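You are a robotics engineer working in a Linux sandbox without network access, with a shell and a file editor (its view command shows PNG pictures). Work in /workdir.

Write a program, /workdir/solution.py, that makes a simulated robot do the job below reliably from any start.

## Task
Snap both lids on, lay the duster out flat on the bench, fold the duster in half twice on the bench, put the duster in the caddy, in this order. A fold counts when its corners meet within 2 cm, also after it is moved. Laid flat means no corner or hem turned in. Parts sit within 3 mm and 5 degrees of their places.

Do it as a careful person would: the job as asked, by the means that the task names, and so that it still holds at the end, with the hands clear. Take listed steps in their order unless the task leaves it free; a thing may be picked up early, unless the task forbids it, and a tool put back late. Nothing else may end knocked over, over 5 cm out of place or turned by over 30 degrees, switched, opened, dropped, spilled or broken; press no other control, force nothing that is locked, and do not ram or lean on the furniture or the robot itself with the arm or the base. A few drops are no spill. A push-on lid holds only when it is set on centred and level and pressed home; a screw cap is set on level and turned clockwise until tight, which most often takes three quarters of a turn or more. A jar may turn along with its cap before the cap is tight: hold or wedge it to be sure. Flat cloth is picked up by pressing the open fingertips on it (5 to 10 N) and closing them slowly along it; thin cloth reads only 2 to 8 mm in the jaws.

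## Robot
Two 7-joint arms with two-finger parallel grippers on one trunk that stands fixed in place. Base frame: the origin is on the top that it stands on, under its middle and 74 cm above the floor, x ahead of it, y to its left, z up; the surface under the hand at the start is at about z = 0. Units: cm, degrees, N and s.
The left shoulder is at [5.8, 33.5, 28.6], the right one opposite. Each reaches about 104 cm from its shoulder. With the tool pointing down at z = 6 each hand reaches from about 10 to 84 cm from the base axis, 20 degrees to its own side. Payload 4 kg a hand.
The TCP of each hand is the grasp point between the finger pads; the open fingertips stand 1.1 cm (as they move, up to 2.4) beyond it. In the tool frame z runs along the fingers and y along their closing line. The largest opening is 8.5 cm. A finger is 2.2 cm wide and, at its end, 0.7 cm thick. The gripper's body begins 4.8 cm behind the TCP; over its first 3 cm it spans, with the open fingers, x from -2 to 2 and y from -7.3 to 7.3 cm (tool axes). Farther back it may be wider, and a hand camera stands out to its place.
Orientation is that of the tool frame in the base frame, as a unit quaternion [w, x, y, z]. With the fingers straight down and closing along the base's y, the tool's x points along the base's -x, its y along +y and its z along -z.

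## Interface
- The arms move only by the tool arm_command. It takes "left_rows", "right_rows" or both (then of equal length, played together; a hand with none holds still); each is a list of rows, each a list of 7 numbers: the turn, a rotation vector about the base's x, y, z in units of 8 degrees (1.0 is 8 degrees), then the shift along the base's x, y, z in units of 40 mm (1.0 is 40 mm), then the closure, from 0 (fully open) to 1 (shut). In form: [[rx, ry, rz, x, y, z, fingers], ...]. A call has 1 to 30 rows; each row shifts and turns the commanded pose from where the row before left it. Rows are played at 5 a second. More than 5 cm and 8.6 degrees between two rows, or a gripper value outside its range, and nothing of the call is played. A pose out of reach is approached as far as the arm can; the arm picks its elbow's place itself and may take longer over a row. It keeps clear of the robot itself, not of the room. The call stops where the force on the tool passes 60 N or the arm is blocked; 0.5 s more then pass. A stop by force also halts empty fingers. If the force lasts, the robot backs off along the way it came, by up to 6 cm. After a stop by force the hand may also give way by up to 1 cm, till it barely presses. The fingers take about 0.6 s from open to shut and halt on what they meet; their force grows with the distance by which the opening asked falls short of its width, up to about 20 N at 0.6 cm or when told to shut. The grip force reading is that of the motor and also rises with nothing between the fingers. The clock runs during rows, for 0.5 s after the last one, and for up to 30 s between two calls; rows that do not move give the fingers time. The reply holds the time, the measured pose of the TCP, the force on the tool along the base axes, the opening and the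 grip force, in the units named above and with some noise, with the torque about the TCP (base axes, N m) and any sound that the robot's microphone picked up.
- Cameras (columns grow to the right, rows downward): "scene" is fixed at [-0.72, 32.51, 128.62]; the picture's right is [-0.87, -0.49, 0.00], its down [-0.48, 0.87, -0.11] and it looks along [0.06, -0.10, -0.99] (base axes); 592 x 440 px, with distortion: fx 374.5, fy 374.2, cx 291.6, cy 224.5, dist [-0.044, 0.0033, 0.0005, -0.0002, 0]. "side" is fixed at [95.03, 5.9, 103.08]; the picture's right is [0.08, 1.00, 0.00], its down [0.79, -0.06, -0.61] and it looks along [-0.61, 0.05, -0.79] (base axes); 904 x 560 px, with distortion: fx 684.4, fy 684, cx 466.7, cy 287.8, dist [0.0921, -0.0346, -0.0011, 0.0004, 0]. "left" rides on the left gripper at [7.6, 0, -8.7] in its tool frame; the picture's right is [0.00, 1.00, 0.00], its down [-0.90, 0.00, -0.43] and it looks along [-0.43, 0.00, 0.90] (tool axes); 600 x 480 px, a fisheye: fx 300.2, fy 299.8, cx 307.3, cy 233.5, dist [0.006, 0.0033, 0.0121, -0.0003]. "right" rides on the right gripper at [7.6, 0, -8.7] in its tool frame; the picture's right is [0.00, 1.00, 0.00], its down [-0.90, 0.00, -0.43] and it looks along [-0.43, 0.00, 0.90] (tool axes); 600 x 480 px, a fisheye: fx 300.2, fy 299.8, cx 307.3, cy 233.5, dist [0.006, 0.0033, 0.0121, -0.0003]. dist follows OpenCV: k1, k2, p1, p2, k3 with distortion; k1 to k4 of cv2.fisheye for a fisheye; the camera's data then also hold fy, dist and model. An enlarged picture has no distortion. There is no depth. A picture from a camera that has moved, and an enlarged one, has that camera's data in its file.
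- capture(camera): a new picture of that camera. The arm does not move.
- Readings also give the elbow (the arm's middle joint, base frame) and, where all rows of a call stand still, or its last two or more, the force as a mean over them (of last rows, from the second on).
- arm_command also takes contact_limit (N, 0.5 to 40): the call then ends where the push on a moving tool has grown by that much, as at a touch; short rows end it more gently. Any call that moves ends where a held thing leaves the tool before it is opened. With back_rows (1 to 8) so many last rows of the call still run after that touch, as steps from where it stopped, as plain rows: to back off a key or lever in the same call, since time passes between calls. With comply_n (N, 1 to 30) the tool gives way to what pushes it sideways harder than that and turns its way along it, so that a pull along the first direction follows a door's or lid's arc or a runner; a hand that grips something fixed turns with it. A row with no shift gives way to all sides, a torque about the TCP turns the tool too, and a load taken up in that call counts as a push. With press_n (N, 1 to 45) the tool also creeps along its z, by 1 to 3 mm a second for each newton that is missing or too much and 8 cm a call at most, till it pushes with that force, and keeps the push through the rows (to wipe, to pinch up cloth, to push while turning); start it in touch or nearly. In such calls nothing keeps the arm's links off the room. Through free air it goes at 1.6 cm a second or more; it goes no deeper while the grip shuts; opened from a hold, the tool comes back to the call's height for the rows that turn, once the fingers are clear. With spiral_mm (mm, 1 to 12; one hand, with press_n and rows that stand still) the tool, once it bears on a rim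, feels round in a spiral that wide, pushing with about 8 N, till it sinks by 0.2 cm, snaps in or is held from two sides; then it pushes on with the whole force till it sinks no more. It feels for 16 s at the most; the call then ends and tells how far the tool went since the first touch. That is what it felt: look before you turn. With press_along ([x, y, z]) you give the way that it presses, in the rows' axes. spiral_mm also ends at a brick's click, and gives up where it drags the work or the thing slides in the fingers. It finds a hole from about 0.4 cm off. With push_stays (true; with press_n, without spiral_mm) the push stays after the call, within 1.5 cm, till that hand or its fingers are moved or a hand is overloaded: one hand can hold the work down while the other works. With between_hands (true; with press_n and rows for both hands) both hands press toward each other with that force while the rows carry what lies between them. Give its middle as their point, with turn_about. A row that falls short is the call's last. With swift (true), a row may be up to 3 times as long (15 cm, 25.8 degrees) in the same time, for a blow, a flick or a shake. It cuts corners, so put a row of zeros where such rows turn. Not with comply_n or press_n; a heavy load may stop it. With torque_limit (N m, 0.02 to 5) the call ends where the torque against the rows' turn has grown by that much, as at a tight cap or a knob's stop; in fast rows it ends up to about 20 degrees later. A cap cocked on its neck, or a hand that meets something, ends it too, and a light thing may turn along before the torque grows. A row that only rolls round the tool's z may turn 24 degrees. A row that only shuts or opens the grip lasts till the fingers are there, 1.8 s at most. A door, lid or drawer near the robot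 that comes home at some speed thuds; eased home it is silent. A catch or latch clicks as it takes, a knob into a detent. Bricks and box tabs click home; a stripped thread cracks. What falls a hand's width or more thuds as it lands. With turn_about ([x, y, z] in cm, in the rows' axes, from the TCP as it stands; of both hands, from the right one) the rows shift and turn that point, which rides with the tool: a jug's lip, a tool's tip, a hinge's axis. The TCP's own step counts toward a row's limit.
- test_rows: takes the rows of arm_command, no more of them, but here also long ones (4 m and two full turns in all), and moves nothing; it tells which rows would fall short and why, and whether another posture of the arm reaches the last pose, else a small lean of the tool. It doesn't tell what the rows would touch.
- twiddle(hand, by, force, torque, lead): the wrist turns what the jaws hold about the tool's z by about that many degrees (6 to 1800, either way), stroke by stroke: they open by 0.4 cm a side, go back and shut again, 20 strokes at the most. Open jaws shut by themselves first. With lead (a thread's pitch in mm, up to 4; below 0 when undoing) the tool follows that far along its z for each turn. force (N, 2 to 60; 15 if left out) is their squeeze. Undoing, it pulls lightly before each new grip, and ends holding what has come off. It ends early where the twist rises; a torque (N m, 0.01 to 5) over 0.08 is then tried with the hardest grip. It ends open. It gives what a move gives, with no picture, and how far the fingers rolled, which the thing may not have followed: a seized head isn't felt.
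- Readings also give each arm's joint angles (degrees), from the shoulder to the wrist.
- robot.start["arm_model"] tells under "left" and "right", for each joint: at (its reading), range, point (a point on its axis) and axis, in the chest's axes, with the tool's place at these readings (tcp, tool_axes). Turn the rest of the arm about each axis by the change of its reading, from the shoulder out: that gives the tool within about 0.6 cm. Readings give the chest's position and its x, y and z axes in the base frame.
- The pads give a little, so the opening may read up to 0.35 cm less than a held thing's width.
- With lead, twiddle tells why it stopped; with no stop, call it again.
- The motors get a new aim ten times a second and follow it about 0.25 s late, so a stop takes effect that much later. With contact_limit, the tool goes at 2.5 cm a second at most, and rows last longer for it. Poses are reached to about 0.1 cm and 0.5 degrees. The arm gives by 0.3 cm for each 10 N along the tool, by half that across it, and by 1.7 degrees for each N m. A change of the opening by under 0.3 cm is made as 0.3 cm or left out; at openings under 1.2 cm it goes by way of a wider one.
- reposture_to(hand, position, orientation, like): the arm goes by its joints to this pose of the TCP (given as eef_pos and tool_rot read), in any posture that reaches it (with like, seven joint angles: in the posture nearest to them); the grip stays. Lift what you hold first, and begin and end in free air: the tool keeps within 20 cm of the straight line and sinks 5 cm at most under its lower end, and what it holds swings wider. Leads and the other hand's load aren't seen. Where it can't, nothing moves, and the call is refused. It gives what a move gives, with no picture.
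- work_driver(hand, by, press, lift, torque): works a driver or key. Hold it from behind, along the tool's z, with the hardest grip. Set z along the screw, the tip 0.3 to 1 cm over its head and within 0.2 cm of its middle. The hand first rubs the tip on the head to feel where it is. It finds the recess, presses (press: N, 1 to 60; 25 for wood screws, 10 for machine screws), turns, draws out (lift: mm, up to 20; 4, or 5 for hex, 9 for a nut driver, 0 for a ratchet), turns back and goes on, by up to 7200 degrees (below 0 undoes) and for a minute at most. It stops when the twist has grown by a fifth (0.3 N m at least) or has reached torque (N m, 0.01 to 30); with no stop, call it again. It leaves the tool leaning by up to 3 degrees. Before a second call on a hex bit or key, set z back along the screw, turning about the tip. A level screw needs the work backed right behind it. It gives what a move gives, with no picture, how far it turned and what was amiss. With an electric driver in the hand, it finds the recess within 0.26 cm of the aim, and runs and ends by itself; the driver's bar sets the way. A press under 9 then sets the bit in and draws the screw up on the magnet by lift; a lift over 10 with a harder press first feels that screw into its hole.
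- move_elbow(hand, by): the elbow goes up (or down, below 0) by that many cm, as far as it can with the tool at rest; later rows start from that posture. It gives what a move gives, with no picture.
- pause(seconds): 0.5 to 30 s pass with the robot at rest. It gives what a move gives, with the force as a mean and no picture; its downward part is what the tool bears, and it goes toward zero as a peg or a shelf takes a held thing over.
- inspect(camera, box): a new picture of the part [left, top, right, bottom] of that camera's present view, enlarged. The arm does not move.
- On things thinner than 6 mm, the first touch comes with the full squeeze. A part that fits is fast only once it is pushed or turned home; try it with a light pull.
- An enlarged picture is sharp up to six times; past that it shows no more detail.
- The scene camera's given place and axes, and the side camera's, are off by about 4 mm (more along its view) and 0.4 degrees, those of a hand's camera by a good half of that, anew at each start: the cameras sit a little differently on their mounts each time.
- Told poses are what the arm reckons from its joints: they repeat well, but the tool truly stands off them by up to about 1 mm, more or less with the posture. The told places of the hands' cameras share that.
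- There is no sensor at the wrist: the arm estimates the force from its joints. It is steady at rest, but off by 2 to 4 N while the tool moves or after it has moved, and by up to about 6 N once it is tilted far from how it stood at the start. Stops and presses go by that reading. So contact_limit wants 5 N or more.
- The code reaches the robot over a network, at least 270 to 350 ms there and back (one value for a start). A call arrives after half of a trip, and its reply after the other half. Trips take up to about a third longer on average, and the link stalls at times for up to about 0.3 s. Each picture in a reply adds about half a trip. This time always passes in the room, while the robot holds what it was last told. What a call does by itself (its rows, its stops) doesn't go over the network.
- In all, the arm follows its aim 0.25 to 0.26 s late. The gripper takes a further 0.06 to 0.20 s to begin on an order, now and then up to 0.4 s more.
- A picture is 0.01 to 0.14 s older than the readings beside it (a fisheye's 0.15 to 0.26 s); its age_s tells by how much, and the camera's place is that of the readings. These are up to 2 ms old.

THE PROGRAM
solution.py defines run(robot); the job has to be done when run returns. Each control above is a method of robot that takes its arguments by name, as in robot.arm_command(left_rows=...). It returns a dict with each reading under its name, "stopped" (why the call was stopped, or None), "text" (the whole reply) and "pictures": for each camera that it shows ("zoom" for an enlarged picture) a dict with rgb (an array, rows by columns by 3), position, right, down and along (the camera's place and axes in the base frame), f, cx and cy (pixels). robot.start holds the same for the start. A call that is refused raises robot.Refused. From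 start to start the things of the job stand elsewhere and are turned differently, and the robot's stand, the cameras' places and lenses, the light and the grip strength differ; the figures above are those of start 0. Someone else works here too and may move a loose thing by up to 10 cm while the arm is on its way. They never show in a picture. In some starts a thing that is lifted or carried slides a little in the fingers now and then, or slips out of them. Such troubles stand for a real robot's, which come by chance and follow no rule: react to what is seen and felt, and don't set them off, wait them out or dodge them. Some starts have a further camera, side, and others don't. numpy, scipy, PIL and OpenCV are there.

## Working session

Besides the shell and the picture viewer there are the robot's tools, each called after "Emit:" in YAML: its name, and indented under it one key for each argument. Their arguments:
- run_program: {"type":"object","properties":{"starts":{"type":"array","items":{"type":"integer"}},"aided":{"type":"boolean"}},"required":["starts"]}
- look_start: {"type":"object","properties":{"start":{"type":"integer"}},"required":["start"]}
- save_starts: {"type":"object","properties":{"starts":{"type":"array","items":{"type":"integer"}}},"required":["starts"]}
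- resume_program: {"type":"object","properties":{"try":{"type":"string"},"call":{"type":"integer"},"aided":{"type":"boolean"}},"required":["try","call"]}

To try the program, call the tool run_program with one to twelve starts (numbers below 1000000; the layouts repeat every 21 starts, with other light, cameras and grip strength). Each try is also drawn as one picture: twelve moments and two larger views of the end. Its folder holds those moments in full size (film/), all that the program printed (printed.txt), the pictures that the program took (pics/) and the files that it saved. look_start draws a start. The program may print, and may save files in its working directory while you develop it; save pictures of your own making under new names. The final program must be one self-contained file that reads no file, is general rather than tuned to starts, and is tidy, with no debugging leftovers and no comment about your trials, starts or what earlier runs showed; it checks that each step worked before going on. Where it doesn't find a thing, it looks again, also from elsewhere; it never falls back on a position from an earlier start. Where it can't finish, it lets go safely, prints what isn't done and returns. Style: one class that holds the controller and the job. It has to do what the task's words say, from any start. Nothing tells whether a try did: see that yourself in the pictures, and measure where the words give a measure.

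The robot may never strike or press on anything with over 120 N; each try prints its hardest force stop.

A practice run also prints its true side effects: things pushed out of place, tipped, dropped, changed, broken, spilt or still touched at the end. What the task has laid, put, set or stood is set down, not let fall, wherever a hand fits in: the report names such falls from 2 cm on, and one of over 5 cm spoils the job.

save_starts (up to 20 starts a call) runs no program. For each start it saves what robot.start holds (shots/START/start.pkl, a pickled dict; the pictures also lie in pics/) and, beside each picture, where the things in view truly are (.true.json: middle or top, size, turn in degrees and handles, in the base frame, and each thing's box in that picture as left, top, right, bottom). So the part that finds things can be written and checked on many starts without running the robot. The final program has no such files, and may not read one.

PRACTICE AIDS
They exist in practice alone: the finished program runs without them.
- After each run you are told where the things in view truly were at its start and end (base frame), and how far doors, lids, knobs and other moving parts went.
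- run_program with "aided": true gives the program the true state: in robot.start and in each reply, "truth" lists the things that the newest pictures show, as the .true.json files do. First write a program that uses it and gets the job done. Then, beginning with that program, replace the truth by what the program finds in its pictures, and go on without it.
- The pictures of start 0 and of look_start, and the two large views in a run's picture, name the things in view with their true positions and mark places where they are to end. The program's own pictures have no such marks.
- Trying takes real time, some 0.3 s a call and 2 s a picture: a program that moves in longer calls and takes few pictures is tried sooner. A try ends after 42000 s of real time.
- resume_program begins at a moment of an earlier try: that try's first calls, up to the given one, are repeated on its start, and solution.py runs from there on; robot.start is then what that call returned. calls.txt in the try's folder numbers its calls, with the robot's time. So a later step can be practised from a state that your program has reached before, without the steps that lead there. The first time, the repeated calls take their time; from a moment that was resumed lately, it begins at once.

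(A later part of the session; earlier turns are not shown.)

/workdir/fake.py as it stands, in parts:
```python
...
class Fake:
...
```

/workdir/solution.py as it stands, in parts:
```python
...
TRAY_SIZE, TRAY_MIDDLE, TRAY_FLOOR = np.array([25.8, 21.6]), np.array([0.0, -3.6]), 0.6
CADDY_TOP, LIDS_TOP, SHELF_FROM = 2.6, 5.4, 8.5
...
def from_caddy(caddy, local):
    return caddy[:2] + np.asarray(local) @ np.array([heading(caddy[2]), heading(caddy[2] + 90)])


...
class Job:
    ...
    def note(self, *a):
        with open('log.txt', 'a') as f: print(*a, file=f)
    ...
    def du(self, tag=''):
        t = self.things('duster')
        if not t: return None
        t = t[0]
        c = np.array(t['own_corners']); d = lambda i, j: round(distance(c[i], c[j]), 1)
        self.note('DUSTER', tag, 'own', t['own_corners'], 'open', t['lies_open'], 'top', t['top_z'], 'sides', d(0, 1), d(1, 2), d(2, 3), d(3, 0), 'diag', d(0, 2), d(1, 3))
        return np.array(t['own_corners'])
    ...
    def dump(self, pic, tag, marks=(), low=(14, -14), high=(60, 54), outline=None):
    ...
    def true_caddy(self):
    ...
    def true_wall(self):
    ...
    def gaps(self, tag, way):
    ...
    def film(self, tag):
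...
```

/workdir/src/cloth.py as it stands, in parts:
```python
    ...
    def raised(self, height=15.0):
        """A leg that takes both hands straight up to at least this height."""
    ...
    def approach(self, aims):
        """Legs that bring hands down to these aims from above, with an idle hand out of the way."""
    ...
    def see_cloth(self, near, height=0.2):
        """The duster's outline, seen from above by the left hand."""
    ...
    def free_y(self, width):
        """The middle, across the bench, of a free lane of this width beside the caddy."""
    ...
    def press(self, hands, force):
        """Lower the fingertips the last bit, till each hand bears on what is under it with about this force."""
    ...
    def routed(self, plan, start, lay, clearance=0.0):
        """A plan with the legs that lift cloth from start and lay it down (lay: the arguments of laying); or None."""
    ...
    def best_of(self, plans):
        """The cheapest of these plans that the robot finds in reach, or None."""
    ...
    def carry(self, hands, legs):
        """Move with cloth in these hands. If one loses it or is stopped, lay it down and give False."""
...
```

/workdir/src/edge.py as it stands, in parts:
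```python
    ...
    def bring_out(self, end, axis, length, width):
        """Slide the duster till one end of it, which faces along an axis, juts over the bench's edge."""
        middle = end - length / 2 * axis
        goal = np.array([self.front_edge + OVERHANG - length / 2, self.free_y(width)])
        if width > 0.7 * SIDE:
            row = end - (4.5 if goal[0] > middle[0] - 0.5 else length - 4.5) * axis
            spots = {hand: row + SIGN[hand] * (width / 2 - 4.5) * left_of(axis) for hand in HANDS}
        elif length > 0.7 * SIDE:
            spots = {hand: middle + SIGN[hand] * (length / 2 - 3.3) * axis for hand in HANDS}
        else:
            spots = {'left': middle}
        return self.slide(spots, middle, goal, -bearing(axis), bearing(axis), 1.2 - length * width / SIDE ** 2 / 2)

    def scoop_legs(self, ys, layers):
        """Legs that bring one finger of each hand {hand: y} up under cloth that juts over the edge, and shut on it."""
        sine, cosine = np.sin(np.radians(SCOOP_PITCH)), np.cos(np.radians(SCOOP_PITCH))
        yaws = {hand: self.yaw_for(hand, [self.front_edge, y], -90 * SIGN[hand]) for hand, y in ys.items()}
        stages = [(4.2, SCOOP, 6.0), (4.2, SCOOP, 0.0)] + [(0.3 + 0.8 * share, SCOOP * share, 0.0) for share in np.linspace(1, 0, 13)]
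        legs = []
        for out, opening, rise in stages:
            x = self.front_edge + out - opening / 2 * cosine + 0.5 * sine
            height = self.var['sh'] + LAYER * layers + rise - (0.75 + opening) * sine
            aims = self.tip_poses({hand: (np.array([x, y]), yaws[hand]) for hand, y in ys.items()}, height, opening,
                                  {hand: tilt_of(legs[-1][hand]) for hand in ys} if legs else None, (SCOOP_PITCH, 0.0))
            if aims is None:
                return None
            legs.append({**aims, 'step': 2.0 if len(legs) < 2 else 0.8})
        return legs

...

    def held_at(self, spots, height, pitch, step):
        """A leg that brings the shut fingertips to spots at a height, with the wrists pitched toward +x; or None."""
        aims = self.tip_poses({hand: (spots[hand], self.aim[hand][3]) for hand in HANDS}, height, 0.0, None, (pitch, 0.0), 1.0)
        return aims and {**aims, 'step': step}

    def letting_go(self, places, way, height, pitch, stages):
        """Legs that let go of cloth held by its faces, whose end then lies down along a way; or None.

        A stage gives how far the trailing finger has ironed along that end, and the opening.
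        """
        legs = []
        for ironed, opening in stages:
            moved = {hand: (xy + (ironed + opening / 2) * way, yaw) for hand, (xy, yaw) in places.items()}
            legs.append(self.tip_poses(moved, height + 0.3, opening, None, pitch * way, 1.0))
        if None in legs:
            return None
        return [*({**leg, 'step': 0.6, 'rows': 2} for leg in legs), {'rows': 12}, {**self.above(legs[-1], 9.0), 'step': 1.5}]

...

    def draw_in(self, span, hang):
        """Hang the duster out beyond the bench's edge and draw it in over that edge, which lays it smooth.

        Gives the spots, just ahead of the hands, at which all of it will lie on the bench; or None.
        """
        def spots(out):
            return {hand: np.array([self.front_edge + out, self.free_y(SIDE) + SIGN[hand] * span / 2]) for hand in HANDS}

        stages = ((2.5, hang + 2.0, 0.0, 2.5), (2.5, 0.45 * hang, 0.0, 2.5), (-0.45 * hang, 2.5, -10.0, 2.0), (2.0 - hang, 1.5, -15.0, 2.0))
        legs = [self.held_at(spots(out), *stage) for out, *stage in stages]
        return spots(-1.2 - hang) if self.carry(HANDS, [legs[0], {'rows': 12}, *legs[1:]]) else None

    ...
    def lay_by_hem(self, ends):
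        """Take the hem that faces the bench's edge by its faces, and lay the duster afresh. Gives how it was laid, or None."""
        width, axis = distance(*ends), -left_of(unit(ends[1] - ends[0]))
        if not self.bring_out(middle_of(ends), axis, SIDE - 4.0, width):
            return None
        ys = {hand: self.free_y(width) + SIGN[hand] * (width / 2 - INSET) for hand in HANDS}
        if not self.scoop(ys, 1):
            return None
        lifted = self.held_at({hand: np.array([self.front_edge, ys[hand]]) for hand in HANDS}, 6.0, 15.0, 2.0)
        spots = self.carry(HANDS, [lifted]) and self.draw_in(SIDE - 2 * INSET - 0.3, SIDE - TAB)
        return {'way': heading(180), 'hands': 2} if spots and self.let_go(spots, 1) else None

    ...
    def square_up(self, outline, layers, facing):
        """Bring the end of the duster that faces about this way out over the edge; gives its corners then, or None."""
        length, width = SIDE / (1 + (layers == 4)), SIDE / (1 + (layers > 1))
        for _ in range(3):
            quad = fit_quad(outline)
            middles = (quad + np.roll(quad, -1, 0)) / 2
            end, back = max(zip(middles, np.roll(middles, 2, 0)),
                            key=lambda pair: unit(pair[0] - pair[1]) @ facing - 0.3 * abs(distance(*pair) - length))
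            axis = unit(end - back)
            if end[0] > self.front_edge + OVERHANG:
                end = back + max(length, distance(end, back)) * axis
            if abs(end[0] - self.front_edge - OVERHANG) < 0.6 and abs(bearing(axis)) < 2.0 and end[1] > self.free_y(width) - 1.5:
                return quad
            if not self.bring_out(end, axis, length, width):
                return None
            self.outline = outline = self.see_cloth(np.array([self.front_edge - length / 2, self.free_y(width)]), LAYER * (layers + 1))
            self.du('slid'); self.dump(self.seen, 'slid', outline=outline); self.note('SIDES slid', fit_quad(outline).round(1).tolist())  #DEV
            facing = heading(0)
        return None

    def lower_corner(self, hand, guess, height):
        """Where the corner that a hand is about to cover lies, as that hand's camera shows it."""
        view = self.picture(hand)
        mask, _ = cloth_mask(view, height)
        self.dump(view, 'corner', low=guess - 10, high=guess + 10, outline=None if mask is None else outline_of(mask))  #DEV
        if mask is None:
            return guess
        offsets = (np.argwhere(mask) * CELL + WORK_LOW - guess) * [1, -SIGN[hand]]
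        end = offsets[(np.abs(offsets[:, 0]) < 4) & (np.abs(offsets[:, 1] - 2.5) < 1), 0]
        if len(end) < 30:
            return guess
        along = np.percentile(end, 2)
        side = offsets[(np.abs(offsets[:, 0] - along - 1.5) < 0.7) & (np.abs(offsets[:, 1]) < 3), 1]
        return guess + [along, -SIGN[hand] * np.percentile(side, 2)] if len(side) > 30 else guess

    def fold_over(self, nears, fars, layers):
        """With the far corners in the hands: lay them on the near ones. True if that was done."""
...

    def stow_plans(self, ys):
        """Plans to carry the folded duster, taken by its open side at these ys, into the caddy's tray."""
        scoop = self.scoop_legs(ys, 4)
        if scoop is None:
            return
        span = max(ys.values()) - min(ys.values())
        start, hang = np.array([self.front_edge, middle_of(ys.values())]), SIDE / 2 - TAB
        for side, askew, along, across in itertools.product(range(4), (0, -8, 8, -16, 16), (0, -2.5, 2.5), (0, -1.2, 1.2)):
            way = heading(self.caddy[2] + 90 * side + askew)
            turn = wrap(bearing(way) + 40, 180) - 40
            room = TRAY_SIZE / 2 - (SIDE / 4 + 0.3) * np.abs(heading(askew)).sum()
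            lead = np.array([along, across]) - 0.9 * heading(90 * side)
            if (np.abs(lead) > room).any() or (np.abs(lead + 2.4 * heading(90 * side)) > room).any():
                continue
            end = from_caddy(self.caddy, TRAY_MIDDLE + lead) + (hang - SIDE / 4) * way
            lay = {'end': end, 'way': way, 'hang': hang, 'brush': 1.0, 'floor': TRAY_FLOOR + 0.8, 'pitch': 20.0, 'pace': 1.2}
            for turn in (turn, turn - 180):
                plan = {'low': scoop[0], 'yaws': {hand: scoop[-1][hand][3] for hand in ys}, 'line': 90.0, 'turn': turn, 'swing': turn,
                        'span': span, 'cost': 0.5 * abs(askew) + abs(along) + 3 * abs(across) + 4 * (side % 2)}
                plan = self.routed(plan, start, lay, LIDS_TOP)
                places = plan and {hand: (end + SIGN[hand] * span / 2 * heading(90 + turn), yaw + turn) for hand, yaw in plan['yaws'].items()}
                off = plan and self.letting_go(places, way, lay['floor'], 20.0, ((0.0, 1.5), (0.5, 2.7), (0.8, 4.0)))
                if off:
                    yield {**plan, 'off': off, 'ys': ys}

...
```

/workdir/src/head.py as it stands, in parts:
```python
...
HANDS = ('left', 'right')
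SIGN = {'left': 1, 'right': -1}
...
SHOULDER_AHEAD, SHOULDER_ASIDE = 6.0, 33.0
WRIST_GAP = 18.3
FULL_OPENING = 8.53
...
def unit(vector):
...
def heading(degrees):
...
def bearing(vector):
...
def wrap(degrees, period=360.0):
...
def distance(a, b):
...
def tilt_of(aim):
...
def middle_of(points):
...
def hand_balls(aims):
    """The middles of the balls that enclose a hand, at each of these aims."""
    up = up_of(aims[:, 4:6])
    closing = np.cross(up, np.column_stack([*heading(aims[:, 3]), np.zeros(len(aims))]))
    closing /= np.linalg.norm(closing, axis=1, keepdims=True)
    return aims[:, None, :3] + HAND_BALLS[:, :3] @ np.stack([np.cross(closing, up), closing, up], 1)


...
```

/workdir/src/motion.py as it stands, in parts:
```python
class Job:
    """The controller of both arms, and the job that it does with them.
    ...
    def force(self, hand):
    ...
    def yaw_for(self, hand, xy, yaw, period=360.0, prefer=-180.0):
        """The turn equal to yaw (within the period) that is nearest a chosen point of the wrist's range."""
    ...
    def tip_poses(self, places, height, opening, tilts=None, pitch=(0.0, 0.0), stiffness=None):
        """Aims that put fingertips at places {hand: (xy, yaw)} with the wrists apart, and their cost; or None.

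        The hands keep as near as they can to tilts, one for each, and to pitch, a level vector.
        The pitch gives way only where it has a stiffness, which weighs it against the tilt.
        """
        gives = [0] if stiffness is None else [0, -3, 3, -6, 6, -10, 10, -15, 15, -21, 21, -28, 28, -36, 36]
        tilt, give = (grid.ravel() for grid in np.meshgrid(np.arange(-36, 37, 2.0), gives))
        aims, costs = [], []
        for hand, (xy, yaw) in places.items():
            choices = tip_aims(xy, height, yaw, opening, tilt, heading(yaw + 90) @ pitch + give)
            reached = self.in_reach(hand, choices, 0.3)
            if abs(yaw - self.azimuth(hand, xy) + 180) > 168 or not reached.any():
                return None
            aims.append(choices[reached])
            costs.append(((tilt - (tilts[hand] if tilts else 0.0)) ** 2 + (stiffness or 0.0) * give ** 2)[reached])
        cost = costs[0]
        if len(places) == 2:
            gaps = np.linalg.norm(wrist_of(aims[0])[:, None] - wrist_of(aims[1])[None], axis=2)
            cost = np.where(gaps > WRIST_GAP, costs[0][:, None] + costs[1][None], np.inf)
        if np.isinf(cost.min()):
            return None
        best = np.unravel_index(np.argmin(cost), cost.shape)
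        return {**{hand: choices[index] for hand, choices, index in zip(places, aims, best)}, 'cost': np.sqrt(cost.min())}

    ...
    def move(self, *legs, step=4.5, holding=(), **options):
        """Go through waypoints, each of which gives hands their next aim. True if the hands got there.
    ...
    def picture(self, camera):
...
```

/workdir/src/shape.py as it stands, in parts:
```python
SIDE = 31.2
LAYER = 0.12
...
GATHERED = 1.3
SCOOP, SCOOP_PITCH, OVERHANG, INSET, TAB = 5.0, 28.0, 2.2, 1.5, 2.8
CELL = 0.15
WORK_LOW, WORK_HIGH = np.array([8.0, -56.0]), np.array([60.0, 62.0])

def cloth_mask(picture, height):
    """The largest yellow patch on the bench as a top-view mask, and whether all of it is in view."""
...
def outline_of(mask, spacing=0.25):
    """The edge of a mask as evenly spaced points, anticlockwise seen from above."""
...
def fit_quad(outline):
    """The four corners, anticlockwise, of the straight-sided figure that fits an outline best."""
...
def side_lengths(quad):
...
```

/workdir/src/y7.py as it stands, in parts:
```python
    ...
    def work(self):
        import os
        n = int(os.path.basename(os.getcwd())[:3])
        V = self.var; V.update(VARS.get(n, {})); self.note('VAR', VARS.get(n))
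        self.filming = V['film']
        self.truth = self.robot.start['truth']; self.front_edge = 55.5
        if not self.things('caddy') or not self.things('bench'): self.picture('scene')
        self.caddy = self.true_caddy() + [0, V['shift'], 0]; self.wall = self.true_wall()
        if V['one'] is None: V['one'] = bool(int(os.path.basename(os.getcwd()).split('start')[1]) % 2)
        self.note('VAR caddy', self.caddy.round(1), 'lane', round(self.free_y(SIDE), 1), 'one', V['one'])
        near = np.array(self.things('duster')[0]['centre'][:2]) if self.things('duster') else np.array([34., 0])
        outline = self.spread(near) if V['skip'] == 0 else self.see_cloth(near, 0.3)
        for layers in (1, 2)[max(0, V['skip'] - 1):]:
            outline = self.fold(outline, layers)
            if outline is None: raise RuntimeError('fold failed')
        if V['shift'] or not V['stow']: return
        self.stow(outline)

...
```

```bash
cd /workdir && grep -h '^TEST' runs/060_start18/log.txt runs/060_start4/log.txt | cut -c1-260 | sed -n '1p;9p;13p'; python3 - <<'E'
p='src/head.py'; s=open(p).read()
s=s.replace("np.stack([np.cross(closing, up), closing, up], 1)","np.stack([np.cross(up, closing), closing, up], 1)")
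open(p,'w').write(s)
p='src/motion.py'; s=open(p).read()
s=s.replace('''            cost = np.where(gaps > WRIST_GAP,''','''            (first, yaw), (second, other_yaw) = places.values()
            span, line = distance(first, second), unit(second - first)
            camera_between = max(-heading(yaw) @ line, heading(other_yaw) @ line) > 0.5
            needed = max(WRIST_GAP, camera_between * (span + 2.8 * (CAMERA_GAP - span)))
            cost = np.where(gaps > needed,''')
open(p,'w').write(s)
p='src/head.py'; s=open(p).read()
s=s.replace("WRIST_GAP = 18.3","WRIST_GAP, CAMERA_GAP = 18.3, 17.6")
open(p,'w').write(s)
p='src/shape.py'; s=open(p).read()
s=s.replace("= 5.0, 28.0, 2.2, 1.5, 2.8","= 5.0, 28.0, 2.6, 1.9, 2.4")
s=s.replace("np.array([60.0, 62.0])","np.array([63.0, 62.0])")
s+='''

def corner_of(mask, guess, outward):
    """The corner of a squarely lying cloth that is near a guess and points outward (the signs of x and y); or the guess."""
    offsets = (guess - np.argwhere(mask) * CELL - WORK_LOW) * outward
    offsets = offsets[(np.abs(offsets - 2.0) < 5.5).all(1)]
    found = []
    for axis in (0, 1):
        edges = [offsets[np.abs(offsets[:, 1 - axis] - across) < 0.3, axis].min(initial=9.0) for across in (1.5, 2.2, 2.9, 3.6, 4.3)]
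        found.append(np.median(edges) + 0.1)
    return guess - outward * np.where(np.abs(found) < 3.0, found, 0.0)
'''
open(p,'w').write(s)

p='src/edge.py'; s=open(p).read()
a=s.index("    def scoop_legs"); b=s.index("    def held_at")
s=s[:a]+'''    def scoop_legs(self, ys, layers, yaws=(-90.0, 90.0)):
        """Legs that bring one finger of each hand {hand: y} up under cloth that juts over the edge, and shut on it; or None."""
        sine, cosine = np.sin(np.radians(SCOOP_PITCH)), np.cos(np.radians(SCOOP_PITCH))
        yaws = {hand: self.yaw_for(hand, [self.front_edge, ys[hand]], yaw) for hand, yaw in zip(HANDS, yaws)}
        stages = [(4.5, SCOOP, 6.0), (4.5, SCOOP, 0.0)] + [(0.3 + 0.8 * share, SCOOP * share, 0.0) for share in np.linspace(1, 0, 13)]
        legs = []
        for out, opening, rise in stages:
            x = self.front_edge + out - opening / 2 * cosine + 0.5 * sine
            height = 0.7 + LAYER * layers + rise - (0.75 + opening) * sine
            aims = self.tip_poses({hand: (np.array([x, ys[hand]]), yaws[hand]) for hand in HANDS}, height, opening,
                                  {hand: tilt_of(legs[-1][hand]) for hand in HANDS} if legs else None, (SCOOP_PITCH, 0.0))
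            if aims is None:
                return None
            legs.append({**aims, 'step': 2.0 if len(legs) < 2 else 0.8})
        return legs

    def scoop(self, legs, thickest=SCOOP):
        """Take cloth by its faces, along scoop_legs. True if each hand holds it, and no lump of it; else they have let go."""
        if legs is None:
            return False
        shut = self.move(*legs, {'rows': 4})
        self.du('shut'); self.note('PINCH scoop', 0, [self.opening(h) for h in HANDS], [round(tilt_of(self.aim[h])) for h in HANDS])  #DEV
        if shut and all(0.1 < self.opening(hand) < thickest for hand in HANDS):
            return True
        self.move(*legs[::-2])
        return False

    def corner_seen(self, hand, guess, far, height):
        """Where the near or far corner on a hand's side lies, as that hand's camera shows it from close by."""
        view = self.picture(hand)
        mask, _ = cloth_mask(view, height)
        corner = guess if mask is None else corner_of(mask, guess, np.array([1 if far else -1, SIGN[hand]]))
        self.dump(view, 'corner', [corner], low=guess - 10, high=guess + 10, outline=None if mask is None else outline_of(mask))  #DEV
        return corner

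    def take_end(self, fars, layers, thickest=SCOOP):
        """Take the end that juts over the edge by its corners, which lie about at fars. Gives the ys of the grips, or None."""
        legs = self.scoop_legs({hand: fars[hand][1] - SIGN[hand] * INSET for hand in HANDS}, layers)
        if legs is None or not self.move(*self.approach(legs[0]), {'rows': 1}):
            self.note('NOTE no scoop', legs is None)  #DEV
            return None
        fars = {hand: self.corner_seen(hand, fars[hand], True, 0.0) for hand in HANDS}
        self.note('NOTE far', [fars[h].round(1).tolist() for h in HANDS])  #DEV
        ys = {hand: fars[hand][1] - SIGN[hand] * INSET for hand in HANDS}
        return ys if self.scoop(self.scoop_legs(ys, layers), thickest) else None

'''+s[b:]
a=s.index("    def letting_go"); b=s.index("    def draw_in")
s=s[:a]+'''    def letting_go(self, places, way, top, wide):
        """Legs that let go of cloth held by its faces, so that its end lies down along a way at the height top; or None.

        The trailing finger irons that end forward and pats it flat, while the leading one draws out from under it.
        """
        stages = ((-0.3, 1.6, 0.5, 10.0), (0.6, 1.8, 0.4, 0.0), (1.7, 2.0, 0.35, -6.0), (1.7, wide, 0.35, -6.0),
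                  (1.7, wide, -self.var['pat'], -6.0), (1.7, wide, 7.0, -6.0))
        legs = []
        for ironed, opening, clearance, pitch in stages:
            moved = {hand: (xy + (ironed + opening / 2) * way, yaw) for hand, (xy, yaw) in places.items()}
            legs.append(self.tip_poses(moved, top + clearance, opening, None, pitch * way, 1.0))
        if None in legs:
            return None
        return [*({**leg, 'step': 0.6, 'rows': 3} for leg in legs[:-1]), {'rows': 8}, {**legs[-1], 'step': 1.0}]

    def let_go(self, spots, layers):
        """Lay cloth that is held by its faces down at spots, with its end toward the robot, and let go."""
        legs = self.letting_go({hand: (spots[hand], self.aim[hand][3]) for hand in HANDS}, heading(180), LAYER * layers, 4.5)
        if not self.carry(HANDS, [legs and self.held_at(spots, 0.3 + LAYER * layers, -20.0, 0.6), {'rows': 2}]):
            return False
        self.du('held'); self.film('held')  #DEV
        self.move(*legs[:-1]); self.note('NOTE pat', [round(self.force(h)[2]) for h in HANDS], [self.aim[h][4:6].round().tolist() for h in HANDS]); legs = legs[-1:]  #DEV
        done = self.move(*legs)
        self.du('off')  #DEV
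        return done

'''+s[b:]
s=s.replace('''        ys = {hand: self.free_y(width) + SIGN[hand] * (width / 2 - INSET) for hand in HANDS}
        if not self.scoop(ys, 1):
            return None
''','''        ys = self.take_end({hand: np.array([self.front_edge + OVERHANG, self.free_y(width) + SIGN[hand] * width / 2]) for hand in HANDS}, 1)
        if ys is None:
            return None
''')
s=s.replace("abs(end[0] - self.front_edge - OVERHANG) < 0.6 and abs(bearing(axis)) < 2.0 and","abs(end[0] - self.front_edge - OVERHANG) + abs(axis[1]) * width / 2 < 0.9 and")
a=s.index("    def lower_corner"); b=s.index("    def stow_plans")
s=s[:a]+'''    def fold_over(self, ys, nears, layers):
        """With the far end in the hands at ys: lay its corners on the near ones. True if that was done.

        Layers cling once they touch, so the crease has to be in its place while the upper one still hangs.
        """
        stages = ((0.3, 2.0, 20.0), (3.5, 6.5, 0.0), (7.5, 11.0, -30.0), (11.0, 11.5, -30.0), (15.0, 11.5, -15.0))
        rise = [self.held_at({hand: np.array([self.front_edge - inward, ys[hand]]) for hand in HANDS}, height, pitch, 1.2)
                for inward, height, pitch in stages]
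        if not self.carry(HANDS, [*rise, {'rows': 2}]):
            return False
        self.du('top'); self.film('top')  #DEV
        ends, tabs = {}, []
        for hand in HANDS:
            near = self.corner_seen(hand, nears[hand], False, LAYER * layers)
            tabs.append(np.clip(SIDE - (self.front_edge + 0.7 - near[0]), 1.0, 4.0))
            ends[hand] = near + [tabs[-1], -SIGN[hand] * INSET]
            self.note('NOTE near', near.round(1), 'tab', round(tabs[-1], 1))  #DEV
        heights = (SIDE / 2 - 0.5 - np.mean(tabs), 9.0, 6.0, 3.0)
        fall = [self.held_at({hand: ends[hand] + [max(height - self.var['lead'], 0.4 * height), 0.0] for hand in HANDS}, height, -25.0, 0.9)
                for height in heights]
        return self.carry(HANDS, fall) and self.let_go(ends, 2 * layers)

    def fold(self, outline, layers):
        """Fold the duster, which lies in so many layers, in half. Gives its outline then, or None if that failed."""
        for thickest in (0.65, 0.65, SCOOP, SCOOP):
            quad = self.square_up(outline, layers, heading(10))
            if quad is None:
                return None
            quad = quad[np.argsort(quad[:, 0])]
            nears, fars = (dict(zip(HANDS, pair[np.argsort(-pair[:, 1])])) for pair in (quad[:2], quad[2:]))
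            ys = self.take_end(fars, layers, thickest)
            if ys and not self.fold_over(ys, nears, layers):
                return None
            self.outline = outline = self.see_cloth(np.array([35.0 if ys else 42.0, quad[:, 1].mean()]), LAYER * (2 * layers + 1))
            if ys:
                self.dump(self.seen, f'fold{layers}', outline=outline); self.gaps(f'fold{layers}', heading(180)); self.note('SIDES', side_lengths(fit_quad(outline)).round(1))  #DEV
                return outline
        return None

'''+s[b:]
a=s.index("    def stow_plans")
s=s[:a]+'''    def tray_lays(self):
        """Ways to lay the folded duster in the tray that leave the fingers room to let go, each after its cost."""
        hang = SIDE / 2 - TAB
        for side, askew, along, across in itertools.product(range(4), (0, -8, 8, -16, 16), (0, -2.5, 2.5), (0, -1.2, 1.2)):
            room = TRAY_SIZE / 2 - (SIDE / 4 + 0.3) * np.abs(heading(askew)).sum()
            middle = np.array([along, across]) - 1.1 * heading(90 * side)
            if (np.abs(middle) < room).all() and (np.abs(middle + 3.2 * heading(90 * side)) < room).all():
                way = heading(self.caddy[2] + 90 * side + askew)
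                end = from_caddy(self.caddy, TRAY_MIDDLE + middle) + (hang - SIDE / 4) * way
                yield (0.5 * abs(askew) + abs(along) + 3 * abs(across) + 6 * (side % 2),
                       {'end': end, 'way': way, 'hang': hang, 'brush': 1.0, 'floor': TRAY_FLOOR + 0.8, 'pitch': 20.0, 'pace': 1.2})

    def stow_plans(self, ys, yaws):
        """Plans to take the folded duster by its open side at ys, with hands turned by yaws, and lay it in the tray."""
        scoop = self.scoop_legs(ys, 4, yaws)
        span, start = ys['left'] - ys['right'], np.array([self.front_edge, middle_of(ys.values())])
        for (cost, lay), about in itertools.product(self.tray_lays() if scoop else (), (-90, 90)):
            turn = about + wrap(bearing(lay['way']) - about, 180)
            plan = {'low': scoop[0], 'scoop': scoop, 'yaws': {hand: scoop[-1][hand][3] for hand in HANDS},
                    'line': 90.0, 'turn': turn, 'swing': turn, 'span': span, 'cost': cost + 0.1 * abs(turn)}
            places = {hand: (lay['end'] + SIGN[hand] * span / 2 * heading(90 + turn), yaw + turn) for hand, yaw in plan['yaws'].items()}
            plan['off'] = abs(turn) < 100 and self.letting_go(places, lay['way'], TRAY_FLOOR + 4 * LAYER, 3.0)
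            if plan['off']:
                yield self.routed(plan, start, lay, LIDS_TOP)

    def stow(self, outline):
        """Carry the folded duster into the caddy. Gives its outline then, or None if that failed."""
        facing = heading(180)
        for _ in range(3):
            quad, facing = self.square_up(outline, 4, facing), heading(0)
            if quad is None:
                return None
            low, high = np.sort(quad[np.argsort(quad[:, 0])[2:], 1])
            ys = {'left': high - INSET, 'right': low + INSET}
            plans = (self.best_of(self.stow_plans(ys, yaws)) for yaws in ((-90.0, 90.0), (90.0, 90.0), (-90.0, -90.0)))
            plan = next(filter(None, plans), None)
            if plan is None:
                raise RuntimeError('the caddy is out of reach')
            if self.move(*self.approach(plan['low'])) and self.scoop(plan['scoop']):
                if not self.carry(HANDS, [*plan['lift'], {'rows': 5}]):
                    return None
                self.gaps('hang', plan['lay']['way']); self.film('hang')  #DEV
                if not self.carry(HANDS, [*plan['legs'], {'rows': 2}]):
                    return None
                self.gaps('laid', plan['lay']['way'])  #DEV
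                self.move(*plan['off'])
                self.outline = outline = self.see_cloth(from_caddy(self.caddy, TRAY_MIDDLE), TRAY_FLOOR + 5 * LAYER)
                self.gaps('stow', plan['lay']['way']); self.dump(self.seen, 'stow', low=(14, -56), high=(60, 12), outline=outline)  #DEV
                return outline
            self.outline = outline = self.see_cloth(np.array([48.0, (low + high) / 2]), 5 * LAYER)
        return None
'''
s=s.replace("goal = np.array([self.front_edge + OVERHANG - length / 2, self.free_y(width)])","goal = np.array([self.front_edge + overhang_of(length) - length / 2, self.free_y(width)])")
s=s.replace("if end[0] > self.front_edge + OVERHANG:","if end[0] > self.front_edge + overhang_of(length):").replace("abs(end[0] - self.front_edge - OVERHANG) +","abs(end[0] - self.front_edge - overhang_of(length)) +")
open(p,'w').write(s)
p='src/shape.py'; s=open(p).read()
s+='''

def overhang_of(length):
    """How far cloth of this length is to jut over the edge; the short, twice folded duster is stiffer."""
    return OVERHANG + 0.6 * (length < 0.6 * SIDE)
'''
open(p,'w').write(s)
p='src/y7.py'; s=open(p).read()
s=s.replace("sh=0.7,","lead=2.0, pat=0.15, patall=False,")
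s=s.replace("        for layers in (1, 2)[","""        if V['patall']:
            c = self.du('before'); o = np.argsort(c[:, 0]); mid = c[:, :2].mean(0)
            for pair in (o[:2], o[2:]):
                pair = pair[np.argsort(-c[pair, 1])]
                spots = {h: c[k, :2] + 0.8 * unit(mid - c[k, :2]) for h, k in zip(HANDS, pair)}
                low = self.tip_poses({h: (spots[h], self.yaw_for(h, spots[h], -90 * SIGN[h])) for h in HANDS}, 0.5, 0.0, stiffness=1.0)
                self.move(*self.approach(low)); self.press(HANDS, 8.0); self.move({'left': self.aim['left'], 'rows': 10}); self.du('pressed')
                self.move(self.raised(6)); self.du('lifted')
            outline = self.see_cloth(near); self.du('after')
        for layers in (1, 2)[""")
a=s.index("ARC2"); b=s.index("def run")
s=s[:a]+"VARS = {61: dict(skip=1, patall=True), 62: dict(skip=1, lead=1.0, stow=False), 63: dict(skip=1, lead=3.0, stow=False)}\n\n"+s[b:]
open(p,'w').write(s)
E
./mk.sh cloth.py edge.py y7.py; cat > off2.py <<'E'
import sys, time, numpy as np, fake, os
os.makedirs('/tmp/fk/x',exist_ok=True); os.chdir('/tmp/fk/x'); sys.path.insert(0,'/workdir')
import solution as m
for s in map(int,sys.argv[1:]):
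    r=fake.Fake(s,[]); j=m.Job(r); j.truth=r.start['truth']; j.front_edge=55.5; j.caddy=j.true_caddy(); j.wall=j.true_wall()
    y=j.free_y(15.6); out=f'{s} {j.caddy.round()} y{y:.0f}'
    for yaws in ((-90.0, 90.0), (90.0, 90.0), (-90.0, -90.0)):
        t=time.time(); P=sorted(filter(None,j.stow_plans({'left':y+5.9,'right':y-5.9},yaws)),key=lambda p:p['cost'])
        out+=f" | n{len(P)} {time.time()-t:.0f}s"+(f" c{P[0]['cost']:.0f} t{P[0]['turn']:.0f} loc{m.wrap(m.bearing(P[0]['lay']['way'])-j.caddy[2]):.0f}" if P else '')
    print(out)
E
seq 0 20 | xargs -P 4 -n 3 python3 off2.py | sort -n; grep -n capture runs/060_start14/calls.txt | tr '\n' ';' | sed 's/ s capture//g; s/[0-9]*://g'; grep SHAPE runs/060_start14/log.txt | tail -1
```

```text
TEST left hand would fall short: row 9, 10, 11, 12 (row 9: the arm would meet the other arm; short by 1.7 cm and 0.0 degrees; another posture of the arm reaches the last pose)
TEST left hand would fall short: row 11, 12, 13 (row 11: the arm would meet the other arm; short by 1.6 cm and 1.0 degrees; another posture of the arm reaches the last pose)
TEST left hand would fall short: row 15 (row 15: the arm would meet the other arm; short by 0.6 cm and 0.0 degrees; another posture of the arm reaches the last pose)
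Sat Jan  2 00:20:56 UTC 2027
0 [ 35. -26.  28.] y5 | n0 1s | n46 11s c35 t28 loc0 | n12 3s c58 t-62 loc90
1 [ 40. -26.  89.] y4 | n12 5s c20 t-1 loc-90 | n56 19s c38 t-1 loc-90 | n56 15s c38 t-1 loc-90
2 [ 28. -17. -86.] y8 | n0 2s | n44 13s c38 t4 loc90 | n44 12s c40 t-86 loc-180
3 [ 29. -32.  97.] y4 | n1 2s c49 t7 loc90 | n44 14s c39 t7 loc-90 | n47 11s c47 t-83 loc0
4 [ 31. -25. -72.] y4 | n0 2s | n14 5s c40 t18 loc90 | n46 11s c47 t-72 loc-180
5 [ 29. -17. -92.] y8 | n11 4s c19 t-2 loc90 | n56 17s c38 t-2 loc90 | n43 14s c38 t-2 loc90
6 [ 32. -20. -28.] y11 | n37 10s c16 t-28 loc0 | n49 14s c39 t-28 loc0 | n46 12s c39 t-28 loc0
7 [ 32. -23.   7.] y5 | n17 6s c17 t-1 loc-8 | n58 14s c33 t7 loc0 | n29 7s c39 t-1 loc-8
8 [ 33. -27.  48.] y4 | n12 3s c46 t-42 loc90 | n58 13s c37 t48 loc0 | n12 3s c68 t-42 loc90
9 [ 36. -22.  16.] y7 | n8 4s c21 t0 loc-16 | n46 13s c33 t16 loc0 | n20 6s c42 t0 loc-16
10 [ 33. -19.  55.] y11 | n12 4s c24 t-35 loc-90 | n58 18s c37 t55 loc0 | n12 4s c45 t-35 loc-90
11 [ 31. -24. 171.] y4 | n45 13s c14 t-9 loc-180 | n58 17s c33 t-9 loc-180 | n57 17s c33 t-9 loc-180
12 [ 34. -23. 159.] y7 | n45 14s c15 t-21 loc180 | n57 13s c34 t-21 loc180 | n46 9s c34 t-21 loc180
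13 [ 31. -30. 165.] y4 | n46 9s c14 t-15 loc-180 | n58 12s c33 t-15 loc-180 | n46 8s c33 t-15 loc-180
14 [  33.  -35. -152.] y4 | n4 1s c52 t-62 loc-90 | n50 6s c35 t28 loc-180 | n12 1s c69 t-62 loc-90
15 [ 32. -35.  78.] y4 | n12 3s c31 t-12 loc-90 | n58 13s c40 t78 loc0 | n26 4s c44 t-12 loc-90
16 [ 32. -13. 122.] y17 | n0 1s | n12 4s c41 t32 loc-90 | n46 12s c38 t-58 loc0
17 [ 33. -20.   4.] y7 | n29 7s c13 t4 loc0 | n58 14s c32 t4 loc0 | n41 8s c32 t4 loc0
18 [ 29. -35.   1.] y4 | n18 4s c62 t-7 loc-8 | n48 9s c63 t17 loc16 | n18 3s c65 t-7 loc-8
19 [ 39. -18.  82.] y8 | n12 4s c20 t-8 loc-90 | n58 17s c39 t-8 loc-90 | n44 10s c39 t-8 loc-90
20 [ 34. -20.  22.] y10 | n2 2s c21 t6 loc-16 | n46 9s c34 t22 loc0 | n14 4s c40 t6 loc-16
4 27.6;17 67.6;32 106.8;45 141.6;61 193.2;77 256.2;83 269.8;87 287.8;88 288.3;92 302.4;100 327.4;107 342.4;112 361.1;113 361.6;118 384.2;129 424.1;137 437.9;146 471.6;148 473.9;SHAPE 5 area 965 faults 0.68 0.83 misses 0 t 255.9
```

```bash
cd /workdir && ls && wc -l src/*.py && cat mk.sh && cat src/y7.py
```

```text
__pycache__
an1.py
base.py
e1.py
e2.py
e3.py
f4.sh
f6.sh
fake.py
fe.py
fl.sh
ld.py
lg.sh
mk.sh
mont.py
off1.py
off2.py
off3.py
pics
runs
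shots
sm.sh
solution.py
src
src_old1
start0
summ.py
t.py
t2.py
v
vw.py
   18 src/caddy.py
  188 src/cloth.py
   83 src/dev.py
  347 src/edge.py
  140 src/head.py
  202 src/motion.py
  191 src/shape.py
   23 src/y1.py
   50 src/y2.py
   48 src/y3.py
   46 src/y4.py
   38 src/y5.py
   37 src/y6.py
   38 src/y7.py
 1449 total
#!/bin/bash
cd /workdir/src; cat head.py shape.py caddy.py motion.py dev.py "$@" > ../solution.py; python3 -m py_compile ../solution.py; date

    var = dict(tries=20, corner=1.0, hem=1.1, one=False, skip=0, shift=0.0, lead=2.0, pat=0.15, patall=False, film=False, stow=True,
               iron=((-0.3, 1.8), (2.2, 2.2), (2.4, 3.5), (2.4, 5.0)),
               arc=((0.03, 2.0, 20), (0.15, 6.5, 0), (0.3, 11.0, -30), (0.5, 12.0, -30), (0.88, 4.5, -20)))
    def work(self):
        import os
        n = int(os.path.basename(os.getcwd())[:3])
        V = self.var; V.update(VARS.get(n, {})); self.note('VAR', VARS.get(n))
        self.filming = V['film']
        self.truth = self.robot.start['truth']; self.front_edge = 55.5
        if not self.things('caddy') or not self.things('bench'): self.picture('scene')
        self.caddy = self.true_caddy() + [0, V['shift'], 0]; self.wall = self.true_wall()
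        if V['one'] is None: V['one'] = bool(int(os.path.basename(os.getcwd()).split('start')[1]) % 2)
        self.note('VAR caddy', self.caddy.round(1), 'lane', round(self.free_y(SIDE), 1), 'one', V['one'])
        near = np.array(self.things('duster')[0]['centre'][:2]) if self.things('duster') else np.array([34., 0])
        outline = self.spread(near) if V['skip'] == 0 else self.see_cloth(near, 0.3)
        if V['patall']:
            c = self.du('before'); o = np.argsort(c[:, 0]); mid = c[:, :2].mean(0)
            for pair in (o[:2], o[2:]):
                pair = pair[np.argsort(-c[pair, 1])]
                spots = {h: c[k, :2] + 0.8 * unit(mid - c[k, :2]) for h, k in zip(HANDS, pair)}
                low = self.tip_poses({h: (spots[h], self.yaw_for(h, spots[h], -90 * SIGN[h])) for h in HANDS}, 0.5, 0.0, stiffness=1.0)
                self.move(*self.approach(low)); self.press(HANDS, 8.0); self.move({'left': self.aim['left'], 'rows': 10}); self.du('pressed')
                self.move(self.raised(6)); self.du('lifted')
            outline = self.see_cloth(near); self.du('after')
        for layers in (1, 2)[max(0, V['skip'] - 1):]:
            outline = self.fold(outline, layers)
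            if outline is None: raise RuntimeError('fold failed')
        if V['shift'] or not V['stow']: return
        self.stow(outline)

VARS = {61: dict(skip=1, patall=True), 62: dict(skip=1, lead=1.0, stow=False), 63: dict(skip=1, lead=3.0, stow=False)}

def run(robot):
    try:
        Job(robot).work()
    except RuntimeError as error:
        print(error)
```

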